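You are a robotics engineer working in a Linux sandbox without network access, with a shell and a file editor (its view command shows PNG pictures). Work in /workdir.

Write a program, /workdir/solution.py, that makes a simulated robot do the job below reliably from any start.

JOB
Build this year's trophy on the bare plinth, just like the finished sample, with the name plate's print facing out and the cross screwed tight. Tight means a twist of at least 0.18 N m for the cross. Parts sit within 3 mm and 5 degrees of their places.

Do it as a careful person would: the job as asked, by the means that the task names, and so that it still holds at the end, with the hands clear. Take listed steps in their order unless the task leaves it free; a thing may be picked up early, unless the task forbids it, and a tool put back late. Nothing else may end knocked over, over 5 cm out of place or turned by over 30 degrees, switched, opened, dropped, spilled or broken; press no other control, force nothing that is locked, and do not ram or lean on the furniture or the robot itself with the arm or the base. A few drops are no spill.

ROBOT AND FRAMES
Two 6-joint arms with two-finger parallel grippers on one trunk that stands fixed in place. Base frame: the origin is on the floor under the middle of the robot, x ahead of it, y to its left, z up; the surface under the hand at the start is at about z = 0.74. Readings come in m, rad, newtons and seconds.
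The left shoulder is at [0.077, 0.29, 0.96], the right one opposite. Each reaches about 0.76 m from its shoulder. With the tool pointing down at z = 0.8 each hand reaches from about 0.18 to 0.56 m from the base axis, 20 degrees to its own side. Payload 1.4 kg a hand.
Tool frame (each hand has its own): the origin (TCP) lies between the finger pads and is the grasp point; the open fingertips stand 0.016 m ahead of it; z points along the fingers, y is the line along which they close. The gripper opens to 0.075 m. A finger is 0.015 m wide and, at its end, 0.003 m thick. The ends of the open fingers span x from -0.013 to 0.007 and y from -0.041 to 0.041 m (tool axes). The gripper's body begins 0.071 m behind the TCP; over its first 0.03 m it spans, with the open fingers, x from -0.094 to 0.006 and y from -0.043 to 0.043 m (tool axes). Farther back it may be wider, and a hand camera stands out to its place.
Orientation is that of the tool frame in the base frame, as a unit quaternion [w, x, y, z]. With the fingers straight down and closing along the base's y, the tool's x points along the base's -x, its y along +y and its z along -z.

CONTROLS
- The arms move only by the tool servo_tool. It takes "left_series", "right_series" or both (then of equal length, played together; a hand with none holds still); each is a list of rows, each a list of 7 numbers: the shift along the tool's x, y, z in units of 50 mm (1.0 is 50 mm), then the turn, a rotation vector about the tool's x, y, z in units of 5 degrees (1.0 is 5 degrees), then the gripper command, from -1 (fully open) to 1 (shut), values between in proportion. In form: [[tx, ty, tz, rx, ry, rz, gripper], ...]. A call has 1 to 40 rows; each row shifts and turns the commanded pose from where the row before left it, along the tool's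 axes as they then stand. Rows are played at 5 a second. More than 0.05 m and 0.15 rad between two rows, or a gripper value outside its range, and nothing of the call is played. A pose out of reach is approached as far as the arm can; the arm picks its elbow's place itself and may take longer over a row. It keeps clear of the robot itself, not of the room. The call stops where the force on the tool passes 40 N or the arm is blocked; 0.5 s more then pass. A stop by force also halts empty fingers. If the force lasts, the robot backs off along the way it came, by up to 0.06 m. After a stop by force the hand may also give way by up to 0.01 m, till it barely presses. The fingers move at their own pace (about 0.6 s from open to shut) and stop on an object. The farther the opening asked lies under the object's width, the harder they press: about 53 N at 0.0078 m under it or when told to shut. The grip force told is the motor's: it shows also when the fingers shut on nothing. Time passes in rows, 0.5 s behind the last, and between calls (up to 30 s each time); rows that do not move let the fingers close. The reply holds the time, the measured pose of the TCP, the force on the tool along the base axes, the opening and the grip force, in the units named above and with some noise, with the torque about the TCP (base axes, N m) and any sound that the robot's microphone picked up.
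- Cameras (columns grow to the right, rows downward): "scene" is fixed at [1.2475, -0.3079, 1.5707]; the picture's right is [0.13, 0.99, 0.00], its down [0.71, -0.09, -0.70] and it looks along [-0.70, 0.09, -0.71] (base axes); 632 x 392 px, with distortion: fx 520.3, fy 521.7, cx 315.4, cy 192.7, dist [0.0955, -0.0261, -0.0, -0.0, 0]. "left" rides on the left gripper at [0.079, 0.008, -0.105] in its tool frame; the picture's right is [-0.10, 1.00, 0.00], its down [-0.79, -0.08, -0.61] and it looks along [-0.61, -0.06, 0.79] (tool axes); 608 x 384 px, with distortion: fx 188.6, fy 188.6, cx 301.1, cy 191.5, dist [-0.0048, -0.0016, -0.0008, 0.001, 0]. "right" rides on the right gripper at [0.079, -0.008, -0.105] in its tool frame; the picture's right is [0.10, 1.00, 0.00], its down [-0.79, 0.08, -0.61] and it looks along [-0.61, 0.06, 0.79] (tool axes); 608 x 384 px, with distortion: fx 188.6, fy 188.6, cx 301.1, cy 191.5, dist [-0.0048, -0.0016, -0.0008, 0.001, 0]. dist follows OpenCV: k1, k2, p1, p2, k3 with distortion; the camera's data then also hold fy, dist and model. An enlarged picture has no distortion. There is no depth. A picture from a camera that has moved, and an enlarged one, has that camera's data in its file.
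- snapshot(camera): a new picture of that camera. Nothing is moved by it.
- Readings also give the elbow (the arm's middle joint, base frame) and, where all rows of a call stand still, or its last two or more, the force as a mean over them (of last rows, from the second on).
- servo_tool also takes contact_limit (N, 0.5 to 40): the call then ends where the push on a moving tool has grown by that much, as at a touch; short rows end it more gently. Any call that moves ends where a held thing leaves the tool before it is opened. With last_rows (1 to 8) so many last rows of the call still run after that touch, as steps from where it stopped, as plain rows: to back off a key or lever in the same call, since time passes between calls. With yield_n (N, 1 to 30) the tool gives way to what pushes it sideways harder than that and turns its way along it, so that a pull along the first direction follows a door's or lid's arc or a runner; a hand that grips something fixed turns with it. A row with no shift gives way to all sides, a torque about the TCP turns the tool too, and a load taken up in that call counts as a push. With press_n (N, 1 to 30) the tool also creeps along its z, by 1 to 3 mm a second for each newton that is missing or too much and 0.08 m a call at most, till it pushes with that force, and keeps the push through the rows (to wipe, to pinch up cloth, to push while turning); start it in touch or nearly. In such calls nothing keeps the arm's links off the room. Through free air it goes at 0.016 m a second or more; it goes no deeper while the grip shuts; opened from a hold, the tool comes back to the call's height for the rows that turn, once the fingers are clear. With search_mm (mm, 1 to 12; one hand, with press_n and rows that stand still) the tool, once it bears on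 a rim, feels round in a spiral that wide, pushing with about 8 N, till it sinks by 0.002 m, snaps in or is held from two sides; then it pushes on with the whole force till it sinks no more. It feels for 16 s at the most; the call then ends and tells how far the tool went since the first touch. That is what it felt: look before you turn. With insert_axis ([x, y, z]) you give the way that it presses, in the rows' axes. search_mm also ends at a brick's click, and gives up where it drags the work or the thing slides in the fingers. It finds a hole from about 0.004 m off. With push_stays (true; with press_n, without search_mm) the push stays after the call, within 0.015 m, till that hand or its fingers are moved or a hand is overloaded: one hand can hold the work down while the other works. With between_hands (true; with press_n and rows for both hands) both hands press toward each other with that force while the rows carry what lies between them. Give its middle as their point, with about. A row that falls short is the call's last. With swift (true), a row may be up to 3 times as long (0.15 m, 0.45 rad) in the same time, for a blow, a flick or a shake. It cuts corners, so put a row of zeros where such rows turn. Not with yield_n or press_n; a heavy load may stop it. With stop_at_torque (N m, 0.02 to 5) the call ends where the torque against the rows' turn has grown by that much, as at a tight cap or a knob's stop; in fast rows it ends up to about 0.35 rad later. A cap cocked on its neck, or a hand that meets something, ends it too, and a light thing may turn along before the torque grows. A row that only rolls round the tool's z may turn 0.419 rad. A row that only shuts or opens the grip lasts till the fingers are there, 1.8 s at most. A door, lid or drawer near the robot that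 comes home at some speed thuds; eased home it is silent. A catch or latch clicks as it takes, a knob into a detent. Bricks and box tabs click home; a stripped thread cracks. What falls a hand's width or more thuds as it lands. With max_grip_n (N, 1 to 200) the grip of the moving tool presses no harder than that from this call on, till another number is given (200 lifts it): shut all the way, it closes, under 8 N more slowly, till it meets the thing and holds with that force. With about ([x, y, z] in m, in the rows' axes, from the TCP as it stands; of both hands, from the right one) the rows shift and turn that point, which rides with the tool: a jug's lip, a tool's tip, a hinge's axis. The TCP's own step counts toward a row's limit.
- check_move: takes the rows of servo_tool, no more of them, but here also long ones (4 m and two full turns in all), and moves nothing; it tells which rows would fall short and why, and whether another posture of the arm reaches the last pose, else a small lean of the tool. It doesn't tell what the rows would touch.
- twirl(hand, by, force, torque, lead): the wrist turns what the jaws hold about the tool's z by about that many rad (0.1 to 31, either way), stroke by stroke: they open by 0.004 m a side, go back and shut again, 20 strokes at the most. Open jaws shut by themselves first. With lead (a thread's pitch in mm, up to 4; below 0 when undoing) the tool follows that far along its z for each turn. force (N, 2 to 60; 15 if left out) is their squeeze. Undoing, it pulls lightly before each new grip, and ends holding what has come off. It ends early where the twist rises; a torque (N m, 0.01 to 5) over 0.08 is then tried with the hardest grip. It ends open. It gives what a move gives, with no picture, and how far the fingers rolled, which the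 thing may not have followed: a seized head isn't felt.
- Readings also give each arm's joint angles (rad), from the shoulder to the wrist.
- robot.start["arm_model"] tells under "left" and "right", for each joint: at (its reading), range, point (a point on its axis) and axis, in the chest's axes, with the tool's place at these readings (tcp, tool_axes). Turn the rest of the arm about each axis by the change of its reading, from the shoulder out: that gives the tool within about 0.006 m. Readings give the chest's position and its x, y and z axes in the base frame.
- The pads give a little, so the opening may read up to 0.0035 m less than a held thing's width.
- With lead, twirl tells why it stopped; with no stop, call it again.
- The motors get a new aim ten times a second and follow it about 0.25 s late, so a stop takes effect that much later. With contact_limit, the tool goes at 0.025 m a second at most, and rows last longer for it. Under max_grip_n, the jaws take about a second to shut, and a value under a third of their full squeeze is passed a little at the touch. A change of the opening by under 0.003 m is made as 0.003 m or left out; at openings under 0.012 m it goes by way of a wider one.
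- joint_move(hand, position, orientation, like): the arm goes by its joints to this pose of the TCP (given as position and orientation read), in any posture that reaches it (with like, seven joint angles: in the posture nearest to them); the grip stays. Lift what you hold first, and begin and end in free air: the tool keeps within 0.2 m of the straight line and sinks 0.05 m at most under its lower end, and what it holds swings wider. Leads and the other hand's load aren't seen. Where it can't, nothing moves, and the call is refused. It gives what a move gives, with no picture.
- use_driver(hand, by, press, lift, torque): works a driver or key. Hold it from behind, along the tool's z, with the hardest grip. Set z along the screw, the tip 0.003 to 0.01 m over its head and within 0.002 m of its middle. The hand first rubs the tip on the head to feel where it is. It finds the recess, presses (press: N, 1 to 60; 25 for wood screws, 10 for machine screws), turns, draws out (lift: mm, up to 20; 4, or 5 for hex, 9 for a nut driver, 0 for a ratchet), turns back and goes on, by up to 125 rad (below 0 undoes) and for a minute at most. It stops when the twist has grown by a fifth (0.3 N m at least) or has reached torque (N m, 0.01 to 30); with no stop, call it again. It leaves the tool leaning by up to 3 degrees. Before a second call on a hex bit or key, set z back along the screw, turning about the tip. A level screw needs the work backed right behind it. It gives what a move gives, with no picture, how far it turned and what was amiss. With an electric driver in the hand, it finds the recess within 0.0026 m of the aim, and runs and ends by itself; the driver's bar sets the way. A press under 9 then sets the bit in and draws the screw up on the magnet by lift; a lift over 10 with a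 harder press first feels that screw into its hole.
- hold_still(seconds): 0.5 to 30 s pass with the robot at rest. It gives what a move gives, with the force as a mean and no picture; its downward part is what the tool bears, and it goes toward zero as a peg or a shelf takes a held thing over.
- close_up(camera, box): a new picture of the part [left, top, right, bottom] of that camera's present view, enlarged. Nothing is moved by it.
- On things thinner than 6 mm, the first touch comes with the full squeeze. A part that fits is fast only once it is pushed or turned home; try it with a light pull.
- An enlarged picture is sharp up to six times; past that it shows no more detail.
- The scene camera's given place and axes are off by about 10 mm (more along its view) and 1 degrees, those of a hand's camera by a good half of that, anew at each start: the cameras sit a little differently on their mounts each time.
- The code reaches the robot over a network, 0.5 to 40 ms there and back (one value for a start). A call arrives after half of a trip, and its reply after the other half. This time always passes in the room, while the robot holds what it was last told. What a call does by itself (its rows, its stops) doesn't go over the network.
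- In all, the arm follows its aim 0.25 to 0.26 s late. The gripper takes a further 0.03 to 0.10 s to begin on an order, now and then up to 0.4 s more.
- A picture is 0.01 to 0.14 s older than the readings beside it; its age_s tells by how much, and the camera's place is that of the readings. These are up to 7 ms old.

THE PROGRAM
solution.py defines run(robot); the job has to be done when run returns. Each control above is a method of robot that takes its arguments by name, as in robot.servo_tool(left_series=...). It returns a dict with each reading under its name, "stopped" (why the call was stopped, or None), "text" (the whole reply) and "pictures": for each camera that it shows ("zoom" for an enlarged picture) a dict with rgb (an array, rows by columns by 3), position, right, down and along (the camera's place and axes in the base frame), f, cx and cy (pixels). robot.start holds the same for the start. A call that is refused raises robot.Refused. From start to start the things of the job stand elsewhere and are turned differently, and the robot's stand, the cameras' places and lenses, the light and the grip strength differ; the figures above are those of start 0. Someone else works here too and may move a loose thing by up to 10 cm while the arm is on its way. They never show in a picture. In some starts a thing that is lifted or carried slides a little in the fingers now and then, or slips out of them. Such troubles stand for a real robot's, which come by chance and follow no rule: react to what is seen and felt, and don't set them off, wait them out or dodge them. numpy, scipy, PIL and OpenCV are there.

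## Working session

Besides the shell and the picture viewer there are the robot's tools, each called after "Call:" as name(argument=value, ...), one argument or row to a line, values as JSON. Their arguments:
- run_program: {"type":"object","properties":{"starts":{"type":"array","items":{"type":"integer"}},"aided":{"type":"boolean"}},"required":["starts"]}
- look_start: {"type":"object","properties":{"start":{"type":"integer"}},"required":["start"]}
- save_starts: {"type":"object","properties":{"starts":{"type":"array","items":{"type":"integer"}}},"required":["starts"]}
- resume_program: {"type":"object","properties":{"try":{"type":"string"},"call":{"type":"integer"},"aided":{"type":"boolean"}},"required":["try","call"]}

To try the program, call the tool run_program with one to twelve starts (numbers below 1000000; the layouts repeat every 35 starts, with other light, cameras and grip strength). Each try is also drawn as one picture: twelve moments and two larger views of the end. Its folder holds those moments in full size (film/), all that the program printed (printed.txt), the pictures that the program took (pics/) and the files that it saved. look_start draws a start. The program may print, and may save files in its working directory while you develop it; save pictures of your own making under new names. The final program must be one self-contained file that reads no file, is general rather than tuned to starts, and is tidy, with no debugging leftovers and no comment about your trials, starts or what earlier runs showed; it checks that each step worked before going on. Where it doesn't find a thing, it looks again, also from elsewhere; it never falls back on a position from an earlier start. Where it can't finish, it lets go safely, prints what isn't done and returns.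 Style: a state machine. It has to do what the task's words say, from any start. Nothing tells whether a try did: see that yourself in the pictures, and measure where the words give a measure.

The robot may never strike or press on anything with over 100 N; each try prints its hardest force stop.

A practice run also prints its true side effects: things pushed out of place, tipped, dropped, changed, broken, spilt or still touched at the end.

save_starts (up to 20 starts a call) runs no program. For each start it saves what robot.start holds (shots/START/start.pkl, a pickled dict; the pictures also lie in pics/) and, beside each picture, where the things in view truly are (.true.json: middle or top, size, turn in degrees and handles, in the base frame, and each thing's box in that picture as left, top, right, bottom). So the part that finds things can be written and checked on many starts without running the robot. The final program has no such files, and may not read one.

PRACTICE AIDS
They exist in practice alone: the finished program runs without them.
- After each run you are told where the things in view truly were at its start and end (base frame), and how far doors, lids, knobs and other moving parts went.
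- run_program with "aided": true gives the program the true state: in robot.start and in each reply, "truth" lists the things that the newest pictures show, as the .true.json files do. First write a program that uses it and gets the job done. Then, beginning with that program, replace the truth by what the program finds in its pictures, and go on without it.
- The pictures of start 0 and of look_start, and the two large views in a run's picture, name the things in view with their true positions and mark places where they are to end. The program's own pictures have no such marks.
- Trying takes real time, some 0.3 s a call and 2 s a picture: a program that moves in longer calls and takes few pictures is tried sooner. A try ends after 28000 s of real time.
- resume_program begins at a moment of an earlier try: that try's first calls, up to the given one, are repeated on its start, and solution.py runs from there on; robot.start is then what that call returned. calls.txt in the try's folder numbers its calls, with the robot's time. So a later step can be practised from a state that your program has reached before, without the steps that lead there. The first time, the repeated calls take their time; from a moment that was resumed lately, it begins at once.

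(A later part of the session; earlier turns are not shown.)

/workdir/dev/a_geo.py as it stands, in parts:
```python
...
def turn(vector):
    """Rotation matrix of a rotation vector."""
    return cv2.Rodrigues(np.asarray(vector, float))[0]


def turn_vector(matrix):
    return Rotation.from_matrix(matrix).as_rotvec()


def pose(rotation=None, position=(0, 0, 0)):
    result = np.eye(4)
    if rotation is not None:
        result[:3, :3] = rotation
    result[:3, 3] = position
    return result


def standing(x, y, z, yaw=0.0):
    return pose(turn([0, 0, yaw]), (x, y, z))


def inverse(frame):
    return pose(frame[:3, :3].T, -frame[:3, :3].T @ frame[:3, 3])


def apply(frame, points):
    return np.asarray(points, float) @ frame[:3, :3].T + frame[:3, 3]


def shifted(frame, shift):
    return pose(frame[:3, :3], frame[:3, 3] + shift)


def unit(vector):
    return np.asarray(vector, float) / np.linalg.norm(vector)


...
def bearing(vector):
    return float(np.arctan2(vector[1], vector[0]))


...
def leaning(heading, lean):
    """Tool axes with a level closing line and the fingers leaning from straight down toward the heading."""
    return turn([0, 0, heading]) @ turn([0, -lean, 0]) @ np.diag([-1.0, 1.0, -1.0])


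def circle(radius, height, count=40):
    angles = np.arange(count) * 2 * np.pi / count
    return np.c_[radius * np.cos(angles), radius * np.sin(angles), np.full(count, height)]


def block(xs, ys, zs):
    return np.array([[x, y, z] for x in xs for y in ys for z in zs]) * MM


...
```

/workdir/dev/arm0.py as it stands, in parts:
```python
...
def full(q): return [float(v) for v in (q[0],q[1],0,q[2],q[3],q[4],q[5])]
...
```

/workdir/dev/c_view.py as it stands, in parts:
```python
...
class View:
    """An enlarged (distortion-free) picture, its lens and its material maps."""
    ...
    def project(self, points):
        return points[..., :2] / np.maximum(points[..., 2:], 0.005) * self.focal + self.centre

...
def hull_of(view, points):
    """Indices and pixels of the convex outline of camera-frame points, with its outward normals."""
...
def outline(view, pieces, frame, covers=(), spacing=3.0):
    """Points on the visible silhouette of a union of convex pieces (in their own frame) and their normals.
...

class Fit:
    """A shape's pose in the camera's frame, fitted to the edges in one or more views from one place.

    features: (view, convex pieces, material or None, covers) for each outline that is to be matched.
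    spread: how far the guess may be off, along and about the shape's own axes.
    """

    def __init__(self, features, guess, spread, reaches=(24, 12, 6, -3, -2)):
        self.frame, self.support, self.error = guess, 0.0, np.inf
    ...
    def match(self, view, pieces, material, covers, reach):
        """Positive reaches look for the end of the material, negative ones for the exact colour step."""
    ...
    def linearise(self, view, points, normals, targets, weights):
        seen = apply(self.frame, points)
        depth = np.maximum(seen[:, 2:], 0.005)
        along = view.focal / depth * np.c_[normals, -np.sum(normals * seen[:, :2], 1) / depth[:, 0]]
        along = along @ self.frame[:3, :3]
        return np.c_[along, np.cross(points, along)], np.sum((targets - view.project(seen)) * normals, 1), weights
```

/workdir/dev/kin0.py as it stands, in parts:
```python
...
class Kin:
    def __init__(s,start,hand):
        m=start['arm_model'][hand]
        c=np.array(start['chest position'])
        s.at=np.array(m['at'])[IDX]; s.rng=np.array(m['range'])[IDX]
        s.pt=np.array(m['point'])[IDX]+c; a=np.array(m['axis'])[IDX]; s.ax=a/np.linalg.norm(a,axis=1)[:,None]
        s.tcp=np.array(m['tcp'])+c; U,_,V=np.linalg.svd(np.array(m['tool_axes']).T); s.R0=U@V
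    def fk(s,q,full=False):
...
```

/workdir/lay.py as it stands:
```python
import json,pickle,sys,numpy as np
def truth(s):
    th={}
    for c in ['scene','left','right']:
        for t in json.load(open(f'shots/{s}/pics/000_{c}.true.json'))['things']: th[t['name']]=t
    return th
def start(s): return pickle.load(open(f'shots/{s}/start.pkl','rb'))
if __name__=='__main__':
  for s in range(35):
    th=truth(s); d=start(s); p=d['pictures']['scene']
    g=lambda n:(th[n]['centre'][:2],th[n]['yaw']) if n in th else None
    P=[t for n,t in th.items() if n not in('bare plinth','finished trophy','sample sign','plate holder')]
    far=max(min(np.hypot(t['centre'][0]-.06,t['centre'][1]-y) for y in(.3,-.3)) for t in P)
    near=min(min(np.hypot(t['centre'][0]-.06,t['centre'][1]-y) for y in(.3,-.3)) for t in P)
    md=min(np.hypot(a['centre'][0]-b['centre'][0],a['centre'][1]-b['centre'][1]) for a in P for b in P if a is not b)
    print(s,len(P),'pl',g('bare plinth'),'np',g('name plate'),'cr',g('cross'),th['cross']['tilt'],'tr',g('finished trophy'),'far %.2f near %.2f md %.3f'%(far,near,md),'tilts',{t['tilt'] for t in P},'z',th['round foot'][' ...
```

View /workdir/v/a.png

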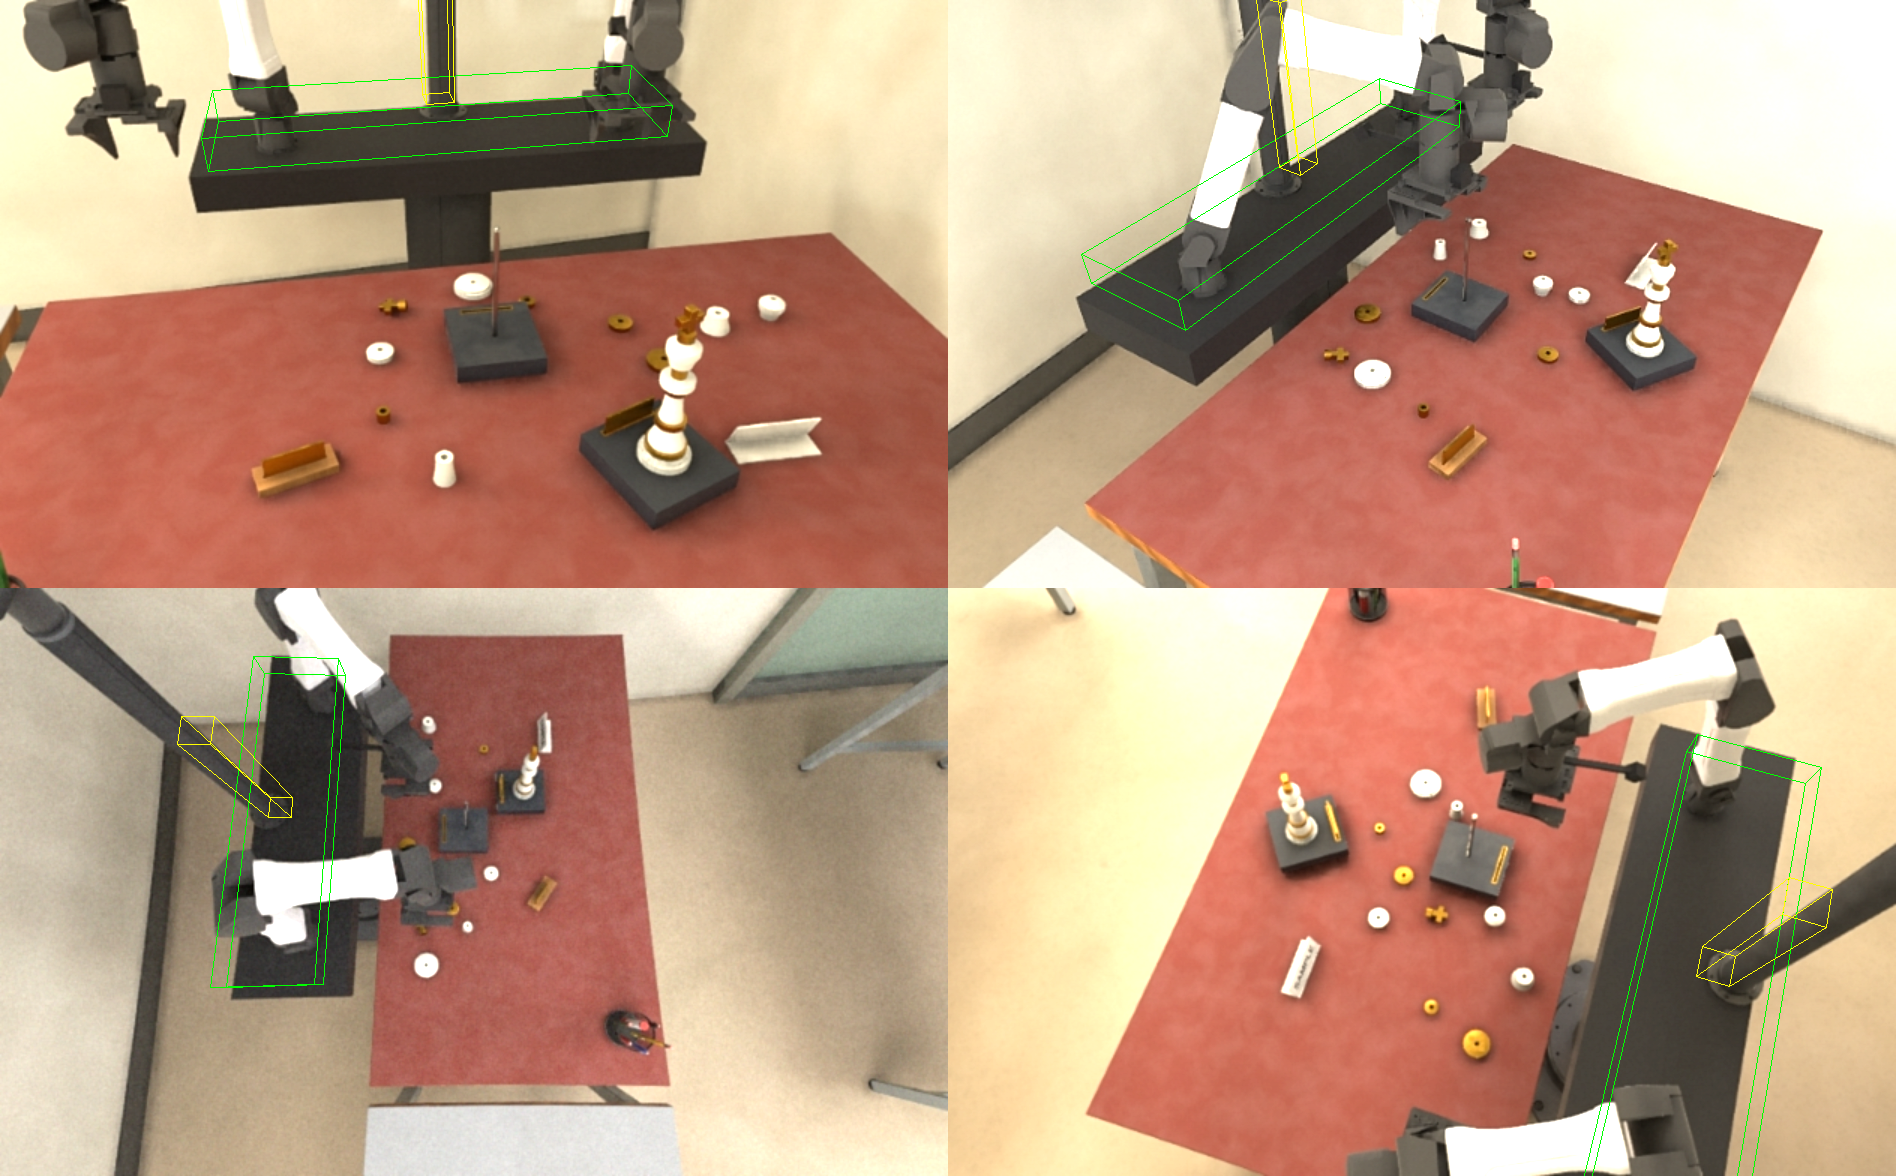

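```bash
cd /workdir; cat > dev/t7.py <<'E'
import sys,pickle; sys.path[:0]=['/workdir','/workdir/dev']
for f in('a_geo',): exec(open(f'dev/{f}.py').read())
from lay import *
def ray(s,u):
    c=start(s)['pictures']['scene']
    R=np.array([c['right'],c['down'],c['along']]);K=np.array([[c['f'],0,c['cx']],[0,c['fy'],c['cy']],[0,0,1]])
    x=cv2.undistortPoints(np.array([[u]],float)/1.5,K,c['dist']).ravel()
    return c['position'],unit(np.r_[x,1]@R)
def tri(L):
    A=0;b=0
    for s,u in L:
        o,d=ray(s,u);M=np.eye(3)-np.outer(d,d);A=A+M;b=b+M@o
    return np.linalg.solve(A,b)
print(tri([(7,(190,177)),(1,(248,354)),(11,(352,407)),(13,(709,140))]))
print(tri([(7,(205,119)),(1,(128,298)),(11,(231,411)),(13,(847,172))]))
for s,us in((11,[(390,47),(622,47),(669,497),(370,497),(628,442)]),):
    for u in us:
        o,d=ray(s,u);print(o+d*(.74-o[2])/d[2])
E
python3 dev/t7.py
cat > dev/d_body.py <<'E'

# ---------------------------------------------------------------- the arms' geometry

MOVING = [0, 1, 3, 4, 5, 6]                    # the third of the seven listed joints is rigid
STRAIGHT = np.array([0, 0, np.pi / 2, 0, np.pi / 2, 0])      # upper arm upright, forearm and tool ahead
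WIDEST = 75 * MM
FINGER_OUTLINE = np.array([(7, 16), (-6, 16), (-48, -35), (-96, -54), (-96, -71), (7, -71)]) * MM    # tool x, z
FINGER_CORNER = np.array([7, 0, 16]) * MM      # the lowest point of a leaning finger


def spin(axis, angles):
    """Rotation matrices about one axis, for an array of angles."""
    skew = np.cross(np.eye(3), axis)
    return np.eye(3) + np.sin(angles)[..., None, None] * skew + (1 - np.cos(angles))[..., None, None] * (skew @ skew)


class Linkage:
    """Forward and inverse kinematics of one arm."""

    def __init__(self, model, chest):
        self.zero = np.array(model["at"])[MOVING]
        self.limits = np.array(model["range"])[MOVING]
        self.points = np.array(model["point"])[MOVING] + chest
        self.axes = np.array([unit(axis) for axis in np.array(model["axis"])[MOVING]])
        self.tool = pose(Rotation.from_matrix(np.array(model["tool_axes"]).T).as_matrix(), model["tcp"] + chest)
        self.tool, self.points, self.axes = self.chain(STRAIGHT)
        self.zero = STRAIGHT
        self.base = self.points[0]
        self.wrist = np.array([self.points[4, 0], self.points[5, 1], self.points[5, 2]])
        self.wrist_in_tool = apply(inverse(self.tool), self.wrist)

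    def chain(self, joints):
        """Tool pose, joint points and joint axes for one posture or an array of them."""
        joints = np.asarray(joints, float)
        rotation = np.broadcast_to(np.eye(3), joints.shape[:-1] + (3, 3))
        shift = np.zeros(joints.shape[:-1] + (3,))
        points, axes = [], []
        for index, (point, axis) in enumerate(zip(self.points, self.axes)):
            points.append(rotation @ point + shift)
            axes.append(rotation @ axis)
            rotation = rotation @ spin(axis, joints[..., index] - self.zero[index])
            shift = points[-1] - rotation @ point
        tool = np.zeros(joints.shape[:-1] + (4, 4))
        tool[..., :3, :] = rotation @ self.tool[:3]
        tool[..., :3, 3] += shift
        tool[..., 3, 3] = 1
        return tool, np.stack(points, -2), np.stack(axes, -2)

    def forward(self, joints):
        return self.chain(joints)[0]

    def jacobian(self, joints, point=None):
        """Shift of a point of the hand (the TCP by default) and turn of the hand, per turn of each joint."""
        tool, points, axes = self.chain(joints)
        return np.vstack([np.cross(axes, (tool[:3, 3] if point is None else point) - points).T, axes.T])

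    def backward(self, tools):
        """The elbow-up posture for one tool pose or an array of them; NaN where the arm is too short."""
        rotation = tools[..., :3, :3]
        wrist = rotation @ self.wrist_in_tool + tools[..., :3, 3] - self.base
        swing = np.arctan2(wrist[..., 1], wrist[..., 0])
        local = spin(UP, -swing) @ rotation
        yaw = np.arcsin(np.clip(local[..., 1, 2], -1, 1))
        pitch = np.arctan2(-local[..., 2, 2], local[..., 0, 2])
        roll = np.arctan2(-local[..., 1, 0], local[..., 1, 1])
        shoulder, upper, fore = (v[0] + 1j * v[2] for v in np.diff(self.points[:4], axis=0))
        target = (np.hypot(wrist[..., 0], wrist[..., 1]) + 1j * wrist[..., 2] - shoulder
                  - (self.wrist[0] - self.points[3, 0]) * np.exp(-1j * pitch))
        cosine = (np.abs(target) ** 2 + abs(upper) ** 2 - abs(fore) ** 2) / (2 * np.abs(target) * abs(upper))
        rise = np.angle(target) + np.arccos(np.where(np.abs(cosine) < 0.995, cosine, np.nan))
        first = np.angle(upper) - rise
        second = np.angle(fore) - np.angle(target - abs(upper) * np.exp(1j * rise))
        turns = np.stack([swing, first, second - first, pitch - second, yaw, -roll], -1)
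        return STRAIGHT + turns * np.sign(self.axes[np.arange(6), [2, 1, 1, 1, 2, 0]])

    def slack(self, joints):
        """How far a posture keeps from the joints' ends; negative if it is out of reach."""
        margins = np.minimum(joints - self.limits[:, 0], self.limits[:, 1] - joints) - [0, 0, 0, 0, 0.3, 0]
        return np.nan_to_num(margins.min(-1), nan=-1.0)


def hand_spheres(opening):
    """Spheres (tool x, y, z and radius) that fill the fingers, the gripper's body and its camera."""
    spheres = []
    for side in (-1, 1):
        for x, z in ((5, 14), (-4, 14), (4, 3), (-12, 3), (3, -12), (-22, -10), (0, -28), (-20, -28), (-36, -26),
                     (-3, -48), (-26, -48), (-52, -48), (-2, -64), (-30, -64), (-60, -64), (-86, -64)):
            radius = np.interp(z, (-64, 14), (11, 2))
            spheres.append((x, side * (opening / MM / 2 + np.interp(z, (-64, 14), (20, 2))), z, radius))
    spheres += [(x, y, -79, 16) for x in (-8, -32, -58, -82) for y in (-30, 0, 30)]
    spheres += [(-44, 0, z, 32) for z in (-115, -145, -175)] + [(-82, 0, -103, 16)]
    spheres += [(x, 0, -124, 9) for x in (0, 15, 30, 45, 60)] + [(88, y, -124, 17) for y in (-7, 7)]
    return np.array(spheres) * MM


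def arm_spheres(linkage, joints, opening, load=None):
    """Centres (one set for each posture) and radii of spheres that fill the hand, its load and the arm."""
    tool, points, axes = linkage.chain(np.atleast_2d(joints))
    local = hand_spheres(opening) if load is None else np.vstack([hand_spheres(opening), load])
    centres = [local[:, :3] @ tool[:, :3, :3].swapaxes(1, 2) + tool[:, None, :3, 3]]
    outward = axes[:, 4] * np.sign(linkage.axes[4, 2])
    centres.append(np.stack([points[:, 4] + 0.022 * outward, points[:, 3] + 0.02 * outward], 1))
    for start, end, shares in ((3, 2, (0.2, 0.4, 0.6, 0.8, 1.0)), (2, 1, (0.3, 0.55))):
        centres.append(np.stack([points[:, start] + s * (points[:, end] - points[:, start]) for s in shares], 1))
    return np.concatenate(centres, 1), np.r_[local[:, 3], 0.052, 0.056, np.full(7, 0.05)]


def prism(x, y, top, length=0.0, width=0.0, yaw=0.0, radius=0.0):
    """An upright obstacle: a box, a cylinder or a box with round corners."""
    return np.array([x, y, top, length / 2, width / 2, yaw, radius])


def distances(prisms, centres):
    """Distance of each centre to the nearest prism."""
    x, y, top, half_length, half_width, yaw, radius = np.asarray(prisms).T
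    dx, dy = centres[..., 0, None] - x, centres[..., 1, None] - y
    along = np.abs(dx * np.cos(yaw) + dy * np.sin(yaw)) - half_length
    across = np.abs(dy * np.cos(yaw) - dx * np.sin(yaw)) - half_width
    side = np.hypot(np.maximum(along, 0), np.maximum(across, 0)) + np.minimum(np.maximum(along, across), 0) - radius
    above = centres[..., 2, None] - top
    return (np.hypot(np.maximum(side, 0), np.maximum(above, 0)) + np.minimum(np.maximum(side, above), 0)).min(-1)

E
cat > dev/t8.py <<'E'
import sys,pickle,time; sys.path[:0]=['/workdir','/workdir/dev']
for f in('a_geo','d_body'): exec(open(f'dev/{f}.py').read())
from lay import *
np.set_printoptions(precision=4,suppress=True,linewidth=200)
for s in (0,9):
  d=start(s)
  for h in('left','right'):
    L=Linkage(d['arm_model'][h],np.array(d['chest position']))
    q=np.random.uniform([-1,-.5,.8,-1.4,.5,-2],[1,1,2.8,1.4,2.6,2],(1000,6))
    T=L.forward(q); q2=L.backward(T); ok=np.abs(q2-q).max(1)<.01
    print(h,ok.mean(),np.abs(q2-q)[ok].max(0),L.wrist_in_tool)
# minimal / maximal lean at the rod tip per arm and rod place
L=Linkage(d['arm_model']['right'],np.array(d['chest position']))
for x in (.38,.43,.48,.53):
    row=''
    for y in(-.11,-.06,-.01,.04,.09,.11):
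        rad=np.arctan2(y+.3,x-.06)
        ls=[l for l in range(0,110,2) if L.slack(L.backward(pose(leaning(rad,l*DEG),(x,y,.965))))>.08]
        row+='%4d..%3d'%(min(ls),max(ls))
    print(x,row)
for r in np.arange(.14,.74,.04):
    ls=[l for l in range(-40,60,2) if all(L.slack(L.backward(pose(leaning(0,l*DEG),(.06+r,-.3,z))))>.08 for z in(.755,.82))]
    print('%.2f'%r,(min(ls),max(ls)) if ls else None)
E
python3 dev/t8.py
```

```text
[ 0.17160263 -0.42512514  0.84872965]
[-0.07843263 -0.43033005  0.84552081]
[0.2031658  0.61221242 0.74      ]
[0.89096518 0.60309526 0.74      ]
[ 0.8902061  -0.62190411  0.74      ]
[ 0.20476785 -0.62189784  0.74      ]
[ 0.81163574 -0.50674137  0.74      ]
left 0.984 [0.0046 0.0012 0.0013 0.0038 0.0045 0.0058] [-0.044   0.     -0.1662]
right 0.99 [0.0064 0.0015 0.0024 0.0047 0.0021 0.0063] [-0.0441  0.     -0.1663]
left 0.995 [0.0024 0.0005 0.0008 0.002  0.0012 0.0025] [-0.044   0.     -0.1662]
right 0.993 [0.0015 0.0003 0.0009 0.0015 0.001  0.0014] [-0.044  -0.     -0.1663]
0.38    0.. 92   4.. 92   8.. 94  12.. 96  20.. 98  22.. 98
0.43    6.. 94   8.. 94  12.. 96  18.. 98  26..100  30..100
0.48   12.. 94  16.. 96  20.. 98  28..100  34..102  36..104
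0.53   20.. 98  24.. 98  30..100  36..102  42..106  44..108
0.14 (-40, 14)
0.18 (-40, 24)
0.22 (-40, 32)
0.26 (-38, 42)
0.30 (-32, 56)
0.34 (-24, 58)
0.38 (-18, 58)
0.42 (-10, 58)
0.46 (-4, 58)
0.50 (6, 58)
0.54 (16, 58)
0.58 (24, 58)
0.62 (34, 58)
0.66 (44, 58)
0.70 (54, 58)
```

```bash
cd /workdir; cat > dev/e_arm.py <<'E'

# ---------------------------------------------------------------- one arm

OWN_BODY = [prism(0.045, 0, 0.85, 0.255, 0.86), prism(-0.01, 0, 2.0, radius=0.04),
            prism(0.06, 0.3, 1.0, radius=0.05), prism(0.06, -0.3, 1.0, radius=0.05)]
DEAD_BAND = np.array([6, 18, 14, 16, 10, 14]) * 0.001      # how far each joint trails its aim, by friction
SAG = np.array([0, -4, -2, 0, 0, 0]) * 0.001


class Trouble(Exception):
    """A step did not work; the state machine decides how to go on."""


def camera_pose(picture):
    axes = np.c_[picture["right"], picture["down"], picture["along"]]
    return pose(Rotation.from_matrix(axes).as_matrix(), picture["position"])


class Arm:
    """Moves one arm through postures and takes pictures with its camera."""

    def __init__(self, robot, side):
        start = robot.start
        self.robot, self.side = robot, side
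        self.linkage = Linkage(start["arm_model"][side], np.array(start["chest position"]))
        self.read(start)
        self.aim = self.joints.copy()
        self.grip = -1.0
        self.load = None
        picture = start["pictures"][side]
        self.lens = picture["f"], np.array([picture["cx"], picture["cy"]]), np.array(picture["rgb"].shape[1::-1])
        self.mount = inverse(self.linkage.forward(self.joints)) @ camera_pose(picture)
        self.table_colour = None

    def read(self, reply):
        """Takes in a reply. The finely read TCP sharpens the coarsely read joint angles."""
        joints = np.array(reply[self.side + "_joint angles"])[MOVING]
        slopes = self.linkage.jacobian(joints)[:3]
        miss = reply[self.side + "_position"] - self.linkage.forward(joints)[:3, 3]
        self.joints = joints + slopes.T @ np.linalg.solve(slopes @ slopes.T + 0.01 * np.eye(3), miss)
        self.opening = reply[self.side + "_gripper_width"]
        self.force = np.array(reply[self.side + "_contact_force"])
        self.reply = reply

    @property
    def tool(self):
        return self.linkage.forward(self.joints)

    @property
    def camera(self):
        return self.tool @ self.mount

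    def posture(self, tools):
        return self.linkage.backward(tools)

    def play(self, postures, **options):
        """Plays one row for each posture. Returns why the robot stopped short, or None."""
        for first in range(0, len(postures), 40):
            batch = np.array(postures[first:first + 40])
            tools = self.linkage.forward(np.vstack([self.aim, batch]))
            steps = [inverse(a) @ b for a, b in zip(tools, tools[1:])]
            rows = [[*(step[:3, 3] / 0.05), *(turn_vector(step[:3, :3]) / (5 * DEG)), self.grip] for step in steps]
            reply = self.robot.servo_tool(**{self.side + "_series": np.array(rows).tolist()}, **options)
            self.read(reply)
            self.aim = batch[-1]
            if reply["stopped"] or "commanded pose is now" in reply["text"]:
                self.aim = self.joints.copy()
                return reply["stopped"] or "short"
        return None

    def paced(self, postures, stride):
        """Rows along a chain of postures, at most a stride apart, starting and ending gently."""
        corners = np.vstack([self.aim, postures])
        fine = np.vstack([np.linspace(a, b, 12, endpoint=False) for a, b in zip(corners, corners[1:])] + [corners[-1]])
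        tools = self.linkage.forward(fine)
        shifts = np.linalg.norm(np.diff(tools[:, :3, 3], axis=0), axis=1)
        turns = np.linalg.norm(np.diff(tools[:, :3, :3], axis=0), axis=(1, 2)) / np.sqrt(2)
        cost = np.r_[0, np.cumsum(np.max([shifts / stride, turns / min(0.13, 5 * stride),
                                          np.abs(np.diff(fine, axis=0)).max(1) / 0.16], 0) + 1e-9)]
        count = int(np.ceil(cost[-1]))
        weights = np.ones(count) if count < 4 else np.r_[0.5, np.ones(count - 1), 0.6, 0.3]
        marks = np.cumsum(weights) / weights.sum() * cost[-1]
        return np.stack([np.interp(marks, cost, fine[:, k]) for k in range(6)], 1)

    def move(self, postures, stride=0.03, **options):
        return self.play(self.paced(np.atleast_2d(postures), stride), **options)

    def set_opening(self, opening, **options):
        self.grip = float(np.clip(1 - 2 * opening / WIDEST, -1, 1))
        self.play([self.aim] * 3, **options)

    def clearance(self, postures, obstacles, opening=None):
        """Least distance of arm, hand and load to the obstacles, for each posture."""
        centres, radii = arm_spheres(self.linkage, postures, self.opening if opening is None else opening, self.load)
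        others = OWN_BODY[:2] + [min(OWN_BODY[2:], key=lambda body: body[1] * self.linkage.base[1])]
        gaps = distances(list(obstacles) + others, centres) - radii
        gaps[:, :-7] = np.minimum(gaps[:, :-7], distances(OWN_BODY[2:], centres[:, :-7]) - radii[:-7])
        return gaps.min(1)

    def route(self, goal, obstacles, margin=0.03):
        """Postures that lead to the goal well clear of the obstacles; the margin is less only near both ends."""
        start = self.aim
        ends = self.linkage.forward(np.array([start, goal]))[:, :3, 3]
        at_ends = self.clearance([start, goal], obstacles)

        def passable(a, b):
            line = np.linspace(a, b, 3 + int(np.abs(a - b).max() / 0.04))
            away = np.linalg.norm(self.linkage.forward(line)[:, None, :3, 3] - ends, axis=2)
            needed = np.minimum(margin, (at_ends - 0.003 + 0.15 * away).min(1))
            return np.all(self.clearance(line, obstacles) > needed)

        def raised(joints, by):
            return np.maximum(joints - [0, by, 0, 0, 0, 0], self.linkage.limits[:, 0] + 0.05)

        def lifted(joints, by):
            above = self.linkage.backward(shifted(self.linkage.forward(joints), by * UP))
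            return above if self.linkage.slack(above) > 0.03 else raised(joints, 2 * by)

        if passable(start, goal):
            return [goal]
        exits, entries = ([end] + [lifted(end, by) for by in (0.06, 0.13, 0.22)] + [raised(end, by) for by in (0.5, 0.8)]
                          for end in (start, goal))
        random = np.random.default_rng(0)
        for attempt in range(12):
            exits = [q for q in exits if self.linkage.slack(q) > 0.02 and passable(start, q)] + [start]
            entries = [q for q in entries if self.linkage.slack(q) > 0.02 and passable(q, goal)] + [goal]
            pairs = sorted(((a, b) for a in exits for b in entries),
                           key=lambda pair: np.linalg.norm(np.diff([start, *pair, goal], axis=0), axis=1).sum())
            for a, b in pairs[:60]:
                if passable(a, b):
                    return [a, b, goal]
            exits, entries = ([raised(end, 0.4) + random.normal(0, 0.3, 6) for _ in range(10)] for end in (start, goal))
        raise Trouble("no clear way for the %s arm" % self.side)

    def look(self, points, border=1.25, most=6.0):
        """An enlarged view of the given points of the camera's frame."""
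        box = zoom_box(self.lens, points, border, most)
        picture = self.robot.close_up(camera=self.side, box=box)["pictures"]["zoom"]
        view = View(picture, self.table_colour)
        self.table_colour = view.table_colour
        view.picture = picture
        return view


def zoom_box(lens, points, border, most):
    focal, centre, size = lens
    pixels = np.atleast_2d(points)[:, :2] / np.maximum(np.atleast_2d(points)[:, 2:], 0.01) * focal + centre
    low, high = np.clip(pixels.min(0), 0, size), np.clip(pixels.max(0), 0, size)
    half = size / 2 * np.clip(border * np.max((high - low) / size), 1 / most, 0.98)
    middle = np.clip((low + high) / 2, half, size - half)
    return np.r_[middle - half, middle + half].tolist()

E
cat > dev/e4.py <<'E'
import pickle
def obstacles(T):
    O=[prism(.55,0,.74,1.2,1.6)]
    for n,t in T.items():
        x,y,z=t['centre'];s=t['size'];yaw=t['yaw']*DEG
        if n in('bare plinth','finished trophy'):
            O+=[prism(x,y,.77 if n[0]=='b' else .8,s[0],s[1],yaw),prism(x+.01*np.cos(yaw+np.pi/2),y+.01*np.sin(yaw+np.pi/2),t['foot_top_z'][1],radius=.004 if n[0]=='b' else .025)]
        elif n=='cross': O.append(prism(x,y,.76,radius=.022))
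        elif n in PROFILES: O.append(prism(x,y,t['foot_top_z'][1],radius=s[0]/2))
        else: O.append(prism(x,y,t['foot_top_z'][1],s[0],s[1],yaw))
    return O
def parkq(A):
    sg=np.sign(A.linkage.base[1])
    return A.posture(pose(leaning(sg*.7,.3),(0.26,sg*.47,0.98)))
def visible(A,q,P):
    tool=A.linkage.forward(q);C=tool@A.mount;c=apply(inverse(C),P)
    if c[:,2].min()<.05: return False
    u=c[:,:2]/c[:,2:]*A.lens[0]+A.lens[1]
    if np.any(u<12) or np.any(u>A.lens[2]-12): return False
    S=hand_spheres(.075)[:-7];sc=apply(inverse(A.mount),S[:,:3])
    d=c/np.linalg.norm(c,axis=1)[:,None]
    dist=np.linalg.norm(np.cross(d[:,None],sc[None]),axis=2)
    return (dist>S[:,3]+.005).all()
def run(robot):
    As=[Arm(robot,h) for h in('left','right')];T={t['name']:t for t in robot.start['truth']};O=obstacles(T);out=[]
    rs=np.random.RandomState(int(abs(As[0].joints[0])*1e4))
    def go(A,q):
        st=A.move(A.route(q,O))
        A.play([A.aim]*2)
        if st or 'short' in A.reply['text']: print(st,A.reply['text'][:300])
    def shot(A,n,P,**k):
        v=A.look(apply(inverse(A.camera),P),**k);out.append(dict(n=n,side=A.side,q=A.joints,aim=A.aim,w=A.opening,pic=v.picture,mount=A.mount))
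    for A in As: go(A,parkq(A))
    pc=np.array(T['bare plinth']['centre']);PL=block((-65,0,65),(-60,0,60),(0,30))+[pc[0],pc[1],.74]
    for A in As:
        b=A.linkage.base
        for w in (.075,.05,.03,.012,.075):
            A.set_opening(w);A.play([A.aim]*2)
            shot(A,'fingers',apply(A.tool,block((7,),(-45,45),(16,-30))))
        n=0
        while n<26:
            if n<18: p=np.array([rs.uniform(.2,.65),rs.uniform(-.15,.5)*np.sign(b[1]),rs.uniform(.8,1.08)]);h=bearing(p-b)+rs.uniform(-1.6,1.6);l=rs.uniform(-.1,1.6)
            else: p=np.array([pc[0]+.01,pc[1],.985])+rs.randn(3)*.01;h=bearing(p-b)+rs.uniform(-.4,.4);l=rs.uniform(.4,.8)
            q=A.posture(pose(leaning(h,l),p))
            if A.linkage.slack(q)<.1 or A.clearance(q,O)[0]<(.035 if n<18 else .02) or not visible(A,q,PL[[8,9]] if n>=18 else PL): continue
            go(A,q);shot(A,'plinth',PL,border=1.3);n+=1
            if n>18 and n%2: shot(A,'tip',np.array([[pc[0]+.01,pc[1],.93]]))
        for n,t in T.items():
            c=np.array(t['centre'])
            if n in('plate holder','sample sign','bare plinth','finished trophy') or c[1]*b[1]<0: continue
            r=max(t['size'])/2;P=c+np.vstack([np.eye(3),-np.eye(3)])*r
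            for el in((.15,.4),(.4,.7),(.8,1.2)):
                for k in range(4000):
                    p=c+rs.uniform(-.07,.07,3)+[0,0,.07];q=A.posture(pose(leaning(bearing(p-b)+rs.uniform(-1,1),rs.uniform(0,.9)),p))
                    if A.linkage.slack(q)<.1: continue
                    d=(A.linkage.forward(q)@A.mount)[:3,3]-c
                    if el[0]<np.arcsin(unit(d)[2])<el[1] and np.linalg.norm(d)<.2 and A.clearance(q,O)[0]>.025 and visible(A,q,P):
                        go(A,q);shot(A,n,P,border=1.5);break
        go(A,parkq(A))
    pickle.dump((out,T,robot.start),open('shots.pkl','wb'))
E
cat dev/{a_geo,b_shapes,c_view,d_body,e_arm,e4}.py > solution.py
```

```text
(no output)
```

Call:
run_program(
  starts=[12,3,15],
  aided=true,
)

```text
start 12: the program ran to its end; ended at 348 s after 301 calls; force stops 0; side effects: none; picture: runs/008_start12/film.png
truly, at the start (base frame, m): round foot middle [0.328, -0.244, 0.747], turned 104.0 degrees; large ring middle [0.431, -0.047, 0.745], turned 84.0 degrees; cone middle [0.303, 0.209, 0.753], turned -66.0 degrees; medium ring middle [0.366, -0.141, 0.745], turned -37.0 degrees; stem middle [0.561, -0.151, 0.757], turned -152.0 degrees; small ring middle [0.298, 0.135, 0.745], turned -9.0 degrees; collar middle [0.391, 0.263, 0.747], turned 57.0 degrees; neck middle [0.262, -0.153, 0.747], turned -3.0 degrees; crown middle [0.52, 0.343, 0.756], turned -102.0 degrees; name plate middle [0.434, -0.233, 0.76], turned -80.0 degrees; cross middle [0.58, -0.065, 0.748], turned -155.0 degrees; bare plinth middle [0.47, 0.09, 0.84], turned -90.0 degrees; plate holder middle [0.434, -0.233, 0.746], turned -80.0 degrees; finished trophy middle [0.672, 0.215, 0.857], turned -66.0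 degrees; sample sign middle [0.702, 0.38, 0.76], turned -90.0 degrees
truly, at the end (base frame, m): round foot middle [0.328, -0.244, 0.747], turned 104.0 degrees; large ring middle [0.431, -0.047, 0.745], turned 84.0 degrees; cone middle [0.303, 0.209, 0.753], turned -66.0 degrees; medium ring middle [0.366, -0.141, 0.745], turned -37.0 degrees; stem middle [0.561, -0.151, 0.757], turned -152.0 degrees; small ring middle [0.298, 0.135, 0.745], turned -9.0 degrees; collar middle [0.391, 0.263, 0.747], turned 57.0 degrees; neck middle [0.262, -0.153, 0.747], turned -3.0 degrees; crown middle [0.52, 0.343, 0.756], turned -102.0 degrees; name plate middle [0.434, -0.233, 0.76], turned -80.0 degrees; cross middle [0.58, -0.065, 0.748], turned -155.0 degrees; plate holder middle [0.434, -0.233, 0.746], turned -80.0 degrees

start 3: the program ran to its end; ended at 352 s after 298 calls; force stops 0; side effects: none; picture: runs/008_start3/film.png
truly, at the start (base frame, m): round foot middle [0.679, -0.369, 0.747], turned -142.0 degrees; large ring middle [0.3, -0.337, 0.745], turned 138.0 degrees; cone middle [0.543, 0.169, 0.753], turned 39.0 degrees; medium ring middle [0.305, -0.269, 0.745], turned -83.0 degrees; stem middle [0.429, -0.418, 0.757], turned -99.0 degrees; small ring middle [0.248, -0.052, 0.745], turned -149.0 degrees; collar middle [0.546, -0.146, 0.747], turned -91.0 degrees; neck middle [0.506, -0.304, 0.747], turned 35.0 degrees; crown middle [0.332, 0.046, 0.756], turned -146.0 degrees; name plate middle [0.486, -0.44, 0.76], turned -93.0 degrees; cross middle [0.433, -0.246, 0.748], turned -143.0 degrees; bare plinth middle [0.42, -0.11, 0.84], turned -90.0 degrees; plate holder middle [0.486, -0.44, 0.746], turned -93.0 degrees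; finished trophy middle [0.668, -0.036, 0.857], turned -93.0 degrees
truly, at the end (base frame, m): round foot middle [0.679, -0.369, 0.747], turned -142.0 degrees; large ring middle [0.3, -0.337, 0.745], turned 138.0 degrees; cone middle [0.543, 0.169, 0.753], turned 39.0 degrees; medium ring middle [0.305, -0.269, 0.745], turned -83.0 degrees; stem middle [0.429, -0.418, 0.757], turned -99.0 degrees; small ring middle [0.248, -0.052, 0.745], turned -149.0 degrees; collar middle [0.546, -0.146, 0.747], turned -91.0 degrees; neck middle [0.506, -0.304, 0.747], turned 35.0 degrees; crown middle [0.332, 0.046, 0.756], turned -146.0 degrees; name plate middle [0.486, -0.44, 0.76], turned -93.0 degrees; cross middle [0.433, -0.246, 0.748], turned -143.0 degrees; plate holder middle [0.486, -0.44, 0.746], turned -93.0 degrees

start 15: the program ran to its end; ended at 360 s after 289 calls; force stops 0; side effects: none; picture: runs/008_start15/film.png
truly, at the start (base frame, m): round foot middle [0.402, -0.38, 0.747], turned -31.0 degrees; large ring middle [0.497, -0.073, 0.745], turned -100.0 degrees; cone middle [0.236, 0.08, 0.753], turned 116.0 degrees; medium ring middle [0.182, -0.044, 0.745], turned -115.0 degrees; stem middle [0.413, -0.194, 0.757], turned 121.0 degrees; small ring middle [0.304, 0.167, 0.745], turned 59.0 degrees; collar middle [0.362, 0.186, 0.747], turned 149.0 degrees; neck middle [0.266, -0.209, 0.747], turned -107.0 degrees; crown middle [0.302, 0.319, 0.756], turned 9.0 degrees; name plate middle [0.522, -0.225, 0.76], turned -64.0 degrees; cross middle [0.325, -0.114, 0.748], turned -94.0 degrees; bare plinth middle [0.37, 0.04, 0.84], turned -90.0 degrees; plate holder middle [0.522, -0.225, 0.746], turned -64.0 degrees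; finished trophy middle [0.654, 0.147, 0.857], turned -115.0 degrees; sample sign middle [0.603, 0.33, 0.76], turned -90.0 degrees
truly, at the end (base frame, m): round foot middle [0.402, -0.38, 0.747], turned -31.0 degrees; large ring middle [0.497, -0.073, 0.745], turned -100.0 degrees; cone middle [0.236, 0.08, 0.753], turned 116.0 degrees; medium ring middle [0.182, -0.044, 0.745], turned -115.0 degrees; stem middle [0.413, -0.194, 0.757], turned 121.0 degrees; small ring middle [0.304, 0.167, 0.745], turned 59.0 degrees; collar middle [0.362, 0.186, 0.747], turned 149.0 degrees; neck middle [0.266, -0.209, 0.747], turned -107.0 degrees; crown middle [0.302, 0.319, 0.756], turned 9.0 degrees; name plate middle [0.522, -0.225, 0.76], turned -64.0 degrees; cross middle [0.325, -0.114, 0.748], turned -94.0 degrees; plate holder middle [0.522, -0.225, 0.746], turned -64.0 degrees; sample sign middle [0.603, 0.33, 0.76], turned -90.0 degrees
```

```bash
cd /workdir; ls runs; for r in runs/0{08,09,10}*; do cat $r/printed.txt | head -20; done
```

```text
002_start1
004_start0
005_start15
006_start0
007_start1
008_start12
008_start15
008_start3cat: 'runs/009*/printed.txt': No such file or directory
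cat: 'runs/010*/printed.txt': No such file or directory
```

```bash
cd /workdir; cat > dev/util.py <<'E'
import sys,pickle,time,glob; sys.path[:0]=['/workdir','/workdir/dev']
def load(g,*fs):
    for f in fs: exec(compile(open(f'/workdir/dev/{f}.py').read(),f,'exec'),g)
import numpy as np, cv2
np.set_printoptions(precision=4,suppress=True,linewidth=200)
def tile(ims,n,out='v/a.png'):
    ims=list(ims);H=max(i.shape[0] for i in ims);W=max(i.shape[1] for i in ims)
    ims=[cv2.copyMakeBorder(i,0,H-i.shape[0],0,W-i.shape[1],0) for i in ims]
    while len(ims)%n: ims.append(ims[0]*0)
    cv2.imwrite(out,np.vstack([np.hstack(ims[i:i+n]) for i in range(0,len(ims),n)]))
def crop(rgb,u,size=380,label='',flip=True,pad=10,centre=None,r=None):
    c=(u.min(0)+u.max(0))/2 if centre is None else np.array(centre); r=r or np.abs(u-c).max()+pad; s=size/2/r*(-1 if flip else 1)
    im=cv2.warpAffine(np.ascontiguousarray(rgb[:,:,::-1]).astype(np.uint8),np.array([[s,0,size/2-s*c[0]],[0,s,size/2-s*c[1]]]),(size,size),flags=cv2.INTER_CUBIC)
    for a in size/2+s*(u-c): cv2.circle(im,(int(a[0]*8),int(a[1]*8)),5,(0,255,0),-1,cv2.LINE_AA,3)
    cv2.putText(im,label,(4,14),0,.45,(0,255,255));return im
E
cat > dev/t9.py <<'E'
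from util import *
load(globals(),'a_geo','b_shapes','c_view','d_body','e_arm')
def model(p):
    H,x0,x1,yy,rx,ix0,ix1,iy=p
    return [block((-65,65),(-60,60),(0,H))],[block((x0,x1),(-yy,yy),(H,H+.2))],[np.vstack([circle(4,H),circle(4,193)])*MM+[rx*MM,0,0]],[block((ix0,ix1),(-iy,iy),(H,H+.2))]
p=np.array([30,-52,-42,38.5,10,-49.5,-44.5,36.])
D=[]
for r in sorted(glob.glob('runs/008*')):
    out,T,st=pickle.load(open(r+'/shots.pkl','rb'))
    for o in out:
        if o['n']=='plinth':
            v=View(o['pic']);c=T['bare plinth']['centre'];G=inverse(camera_pose(o['pic']))@standing(c[0],c[1],.74)
            F=Fit([(v,model(p)[0],'grey',())],G,[.02,.02,.02,.06,.06,.06],(40,20,10))
            v.maps={k:v.maps[k].astype(np.float32) for k in('grey','brass')}
            if len(D)<50: D.append([v,F.frame])
for it in range(4):
    M=model(p);J=[];rr=[];good=[]
    for d in D:
        v,G=d;feats=[(v,M[0],'grey',()),(v,M[1],'brass',(M[2][0]@G[:3,:3].T+G[:3,3],)),(v,M[3],None,())]
        F=Fit(feats[:2],G,[.02,.02,.02,.06,.06,.06],(10,5,-3) if it<2 else (-2,-2));d[1]=F.frame;good.append(F.support)
        if F.support<.6: continue
        A=[];B=[];m=[];w=[]
        for k,f in((0,feats[0]),(1,feats[1]),(3,feats[2]),(2,(v,M[2],None,()))):
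            mt=F.match(*f,-3 if k!=2 else -4);a,mi,ww=F.linearise(*mt);P=mt[1]/MM;dP=np.zeros((len(P),3,8))
            if k==0: dP[:,2,0]=P[:,2]/p[0]
            if k in(1,3):
                i=1 if k==1 else 5;dP[:,2,0]=1;t=(P[:,0]-p[i])/(p[i+1]-p[i]);dP[:,0,i]=1-t;dP[:,0,i+1]=t;dP[:,1,i+2]=P[:,1]/p[i+2]
            if k==2: dP[:,0,4]=1
            A.append(a);B.append(np.einsum('ni,nij->nj',a[:,:3],dP)*MM);m.append(mi);w.append(ww/(1+(mi/(1.5 if it<2 else .7))**2))
        A,B,m,w=map(np.concatenate,(A,B,m,w));w=np.sqrt(w)[:,None];A=A*w;B=B*w;m=m[:,None]*w
        Q=np.linalg.qr(A)[0];J.append(B-Q@(Q.T@B));rr.append(m-Q@(Q.T@m))
    p=p+np.linalg.lstsq(np.vstack(J),np.vstack(rr),rcond=None)[0].ravel();print(p,np.mean(good),np.std(np.vstack(rr)))
M=model(p)
tile([crop(v.rgb,v.project(apply(G,np.vstack([outline(v,m,G)[0] for m in M]))),470,centre=(304,192),r=200) for v,G in D[1::6][:8]],4)
E
python3 dev/t9.py 2>&1 | tail; 
```

```text
[ 29.5108 -51.9638 -42.0495  38.2916   8.9234 -49.5651 -44.6617  35.8297] 0.3818769706177924 0.6573611541667637
[ 29.251  -51.7037 -41.8903  38.2514   8.1297 -49.3097 -44.6829  35.6451] 0.4002264253045058 0.6186802562129531
[ 29.113  -51.5401 -41.7834  38.2838   8.0145 -49.0606 -44.6629  35.581 ] 0.4305303180175595 0.34735801416808465
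[ 28.9724 -51.3587 -41.6867  38.2909   7.9301 -48.8659 -44.5942  35.5096] 0.4341599907128992 0.3426643527772417
```

View /workdir/v/a.png

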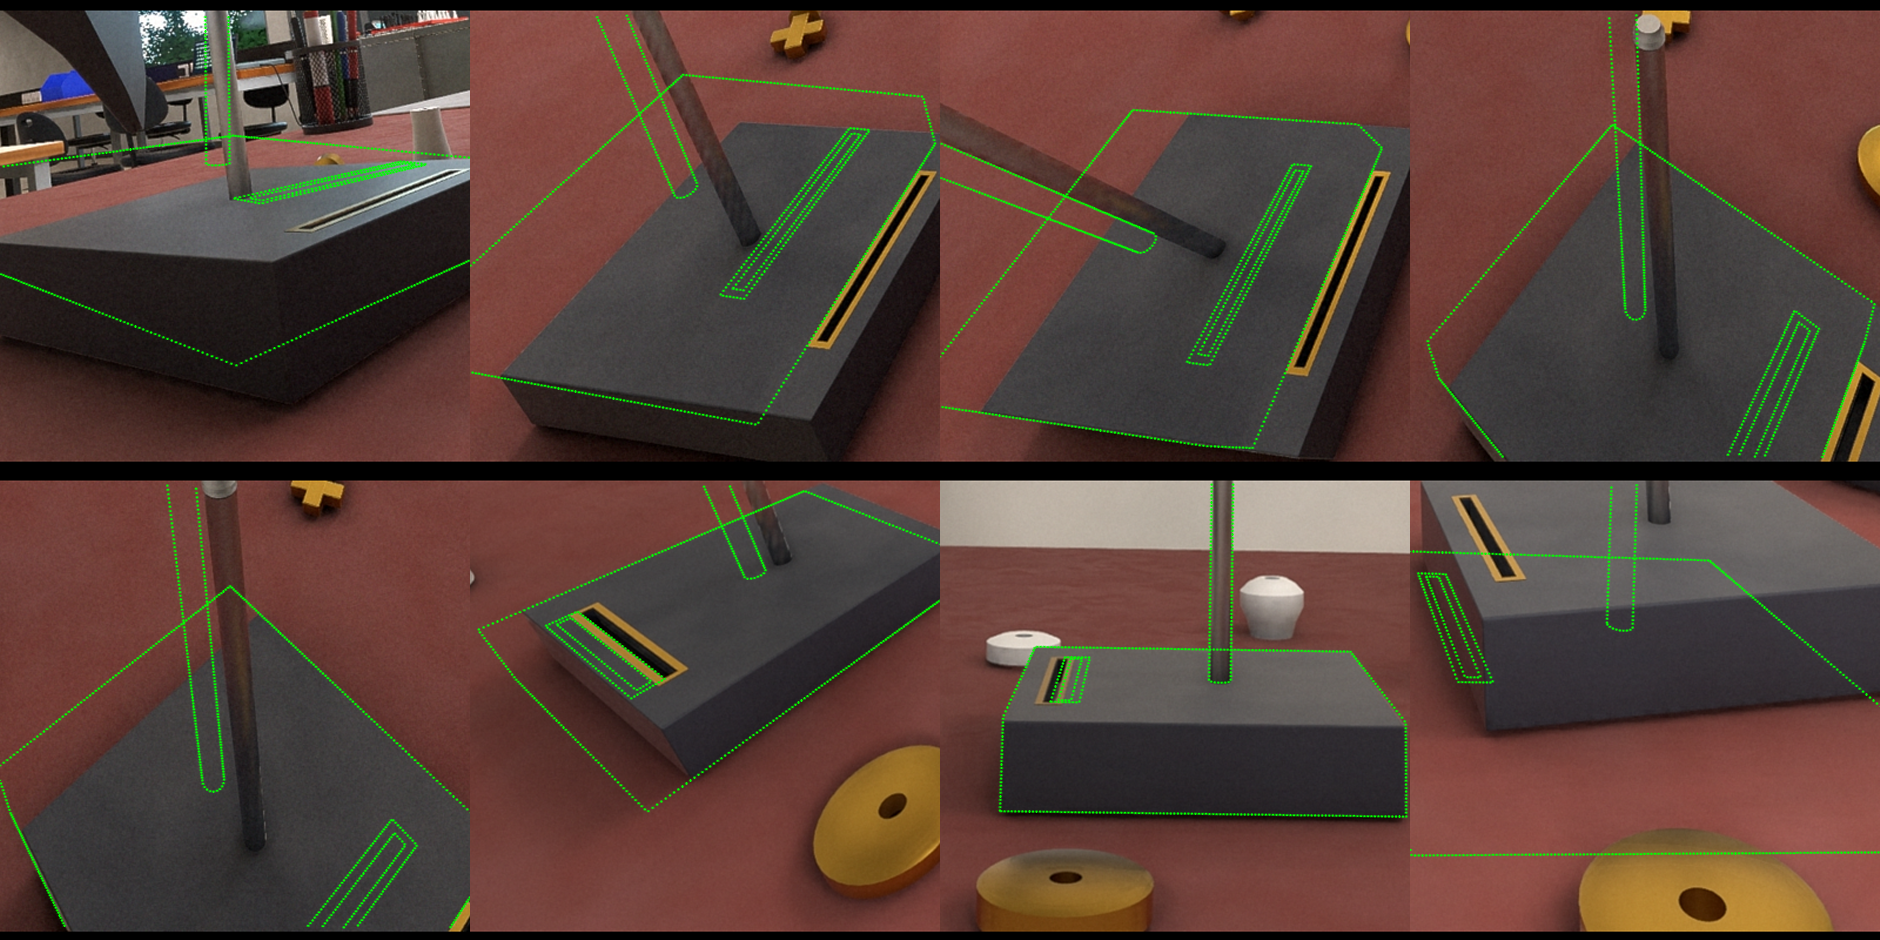

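```bash
cd /workdir; python3 - <<'E'
s=open('dev/c_view.py').read()
s=s.replace('''class Fit:''','''def sighted(view, features, frame, angle):
    """Swings a guessed pose about the camera, by at most an angle, to where its outline best meets its material."""
    reach = int(np.clip(angle * view.focal, 4, 400))
    step = max(1, reach // 40)
    shifts = np.arange(-(reach // step), reach // step + 1)
    total = np.zeros((len(shifts), len(shifts)))
    for pieces, material in features:
        small = cv2.resize(view.maps[material], None, fx=1 / step, fy=1 / step, interpolation=cv2.INTER_AREA)
        margin = len(shifts) // 2
        mask = np.zeros(np.array(small.shape) + 2 * margin, np.uint8)
        for piece in pieces:
            corners = np.clip(hull_of(view, apply(frame, piece))[1] / step + margin, -4000, 4000)
            cv2.fillConvexPoly(mask, np.round(corners * 8).astype(np.int32), 1, shift=3)
        ring = np.ones((7, 7), np.uint8)
        inner, outer = mask - cv2.erode(mask, ring), cv2.dilate(mask, ring) - mask
        template = (inner / max(inner.sum(), 1) - outer / max(outer.sum(), 1)).astype(np.float32)
        total += cv2.matchTemplate(np.pad(small - 0.5, 2 * margin), template, cv2.TM_CCORR)
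    total *= 1 - 0.25 * np.hypot(*np.meshgrid(shifts, shifts)) * step / reach
    row, column = np.unravel_index(np.argmax(total), total.shape)
    middle = np.clip(view.project(apply(frame, np.vstack(features[0][0]).mean(0))), 0, [view.width, view.height])
    before, after = unit(view.ray(middle)), unit(view.ray(middle + step * shifts[[column, row]]))
    return pose(turn(np.cross(before, after))) @ frame


class Fit:''')
open('dev/c_view.py','w').write(s)
s=open('dev/t9.py').read()
s=s.replace("F=Fit([(v,model(p)[0],'grey',())],G,[.02,.02,.02,.06,.06,.06],(40,20,10))","G=sighted(v,[(model(p)[0],'grey'),(model(p)[1],'brass')],G,.12);F=Fit([(v,model(p)[0],'grey',())],G,[.02,.02,.02,.06,.06,.06],(30,20,10))").replace("p=np.array([30,-52,-42,38.5,10,-49.5,-44.5,36.])","p=np.array([30,-55,-45,38.5,10,-52.5,-47.5,36.])").replace('len(D)<50','len(D)<100')
open('dev/t9.py','w').write(s)
E
python3 dev/t9.py 2>&1 | tail; 
```

```text
[ 29.426  -54.8018 -45.6299  38.1707   9.2922 -52.6765 -47.6557  36.0876] 0.6382806102995895 0.6754602892627425
[ 28.9791 -54.6511 -46.0545  37.9833   8.7249 -52.8445 -47.7433  36.0746] 0.6715332690672132 0.673652543820468
[ 28.7417 -54.5425 -46.1495  37.9631   8.4992 -52.8913 -47.7325  36.0657] 0.7045330881100839 0.39799869068429405
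[ 28.5514 -54.4018 -46.3366  37.9472   8.3542 -53.0701 -47.7001  36.0419] 0.7111173282317749 0.3922264423453386
```

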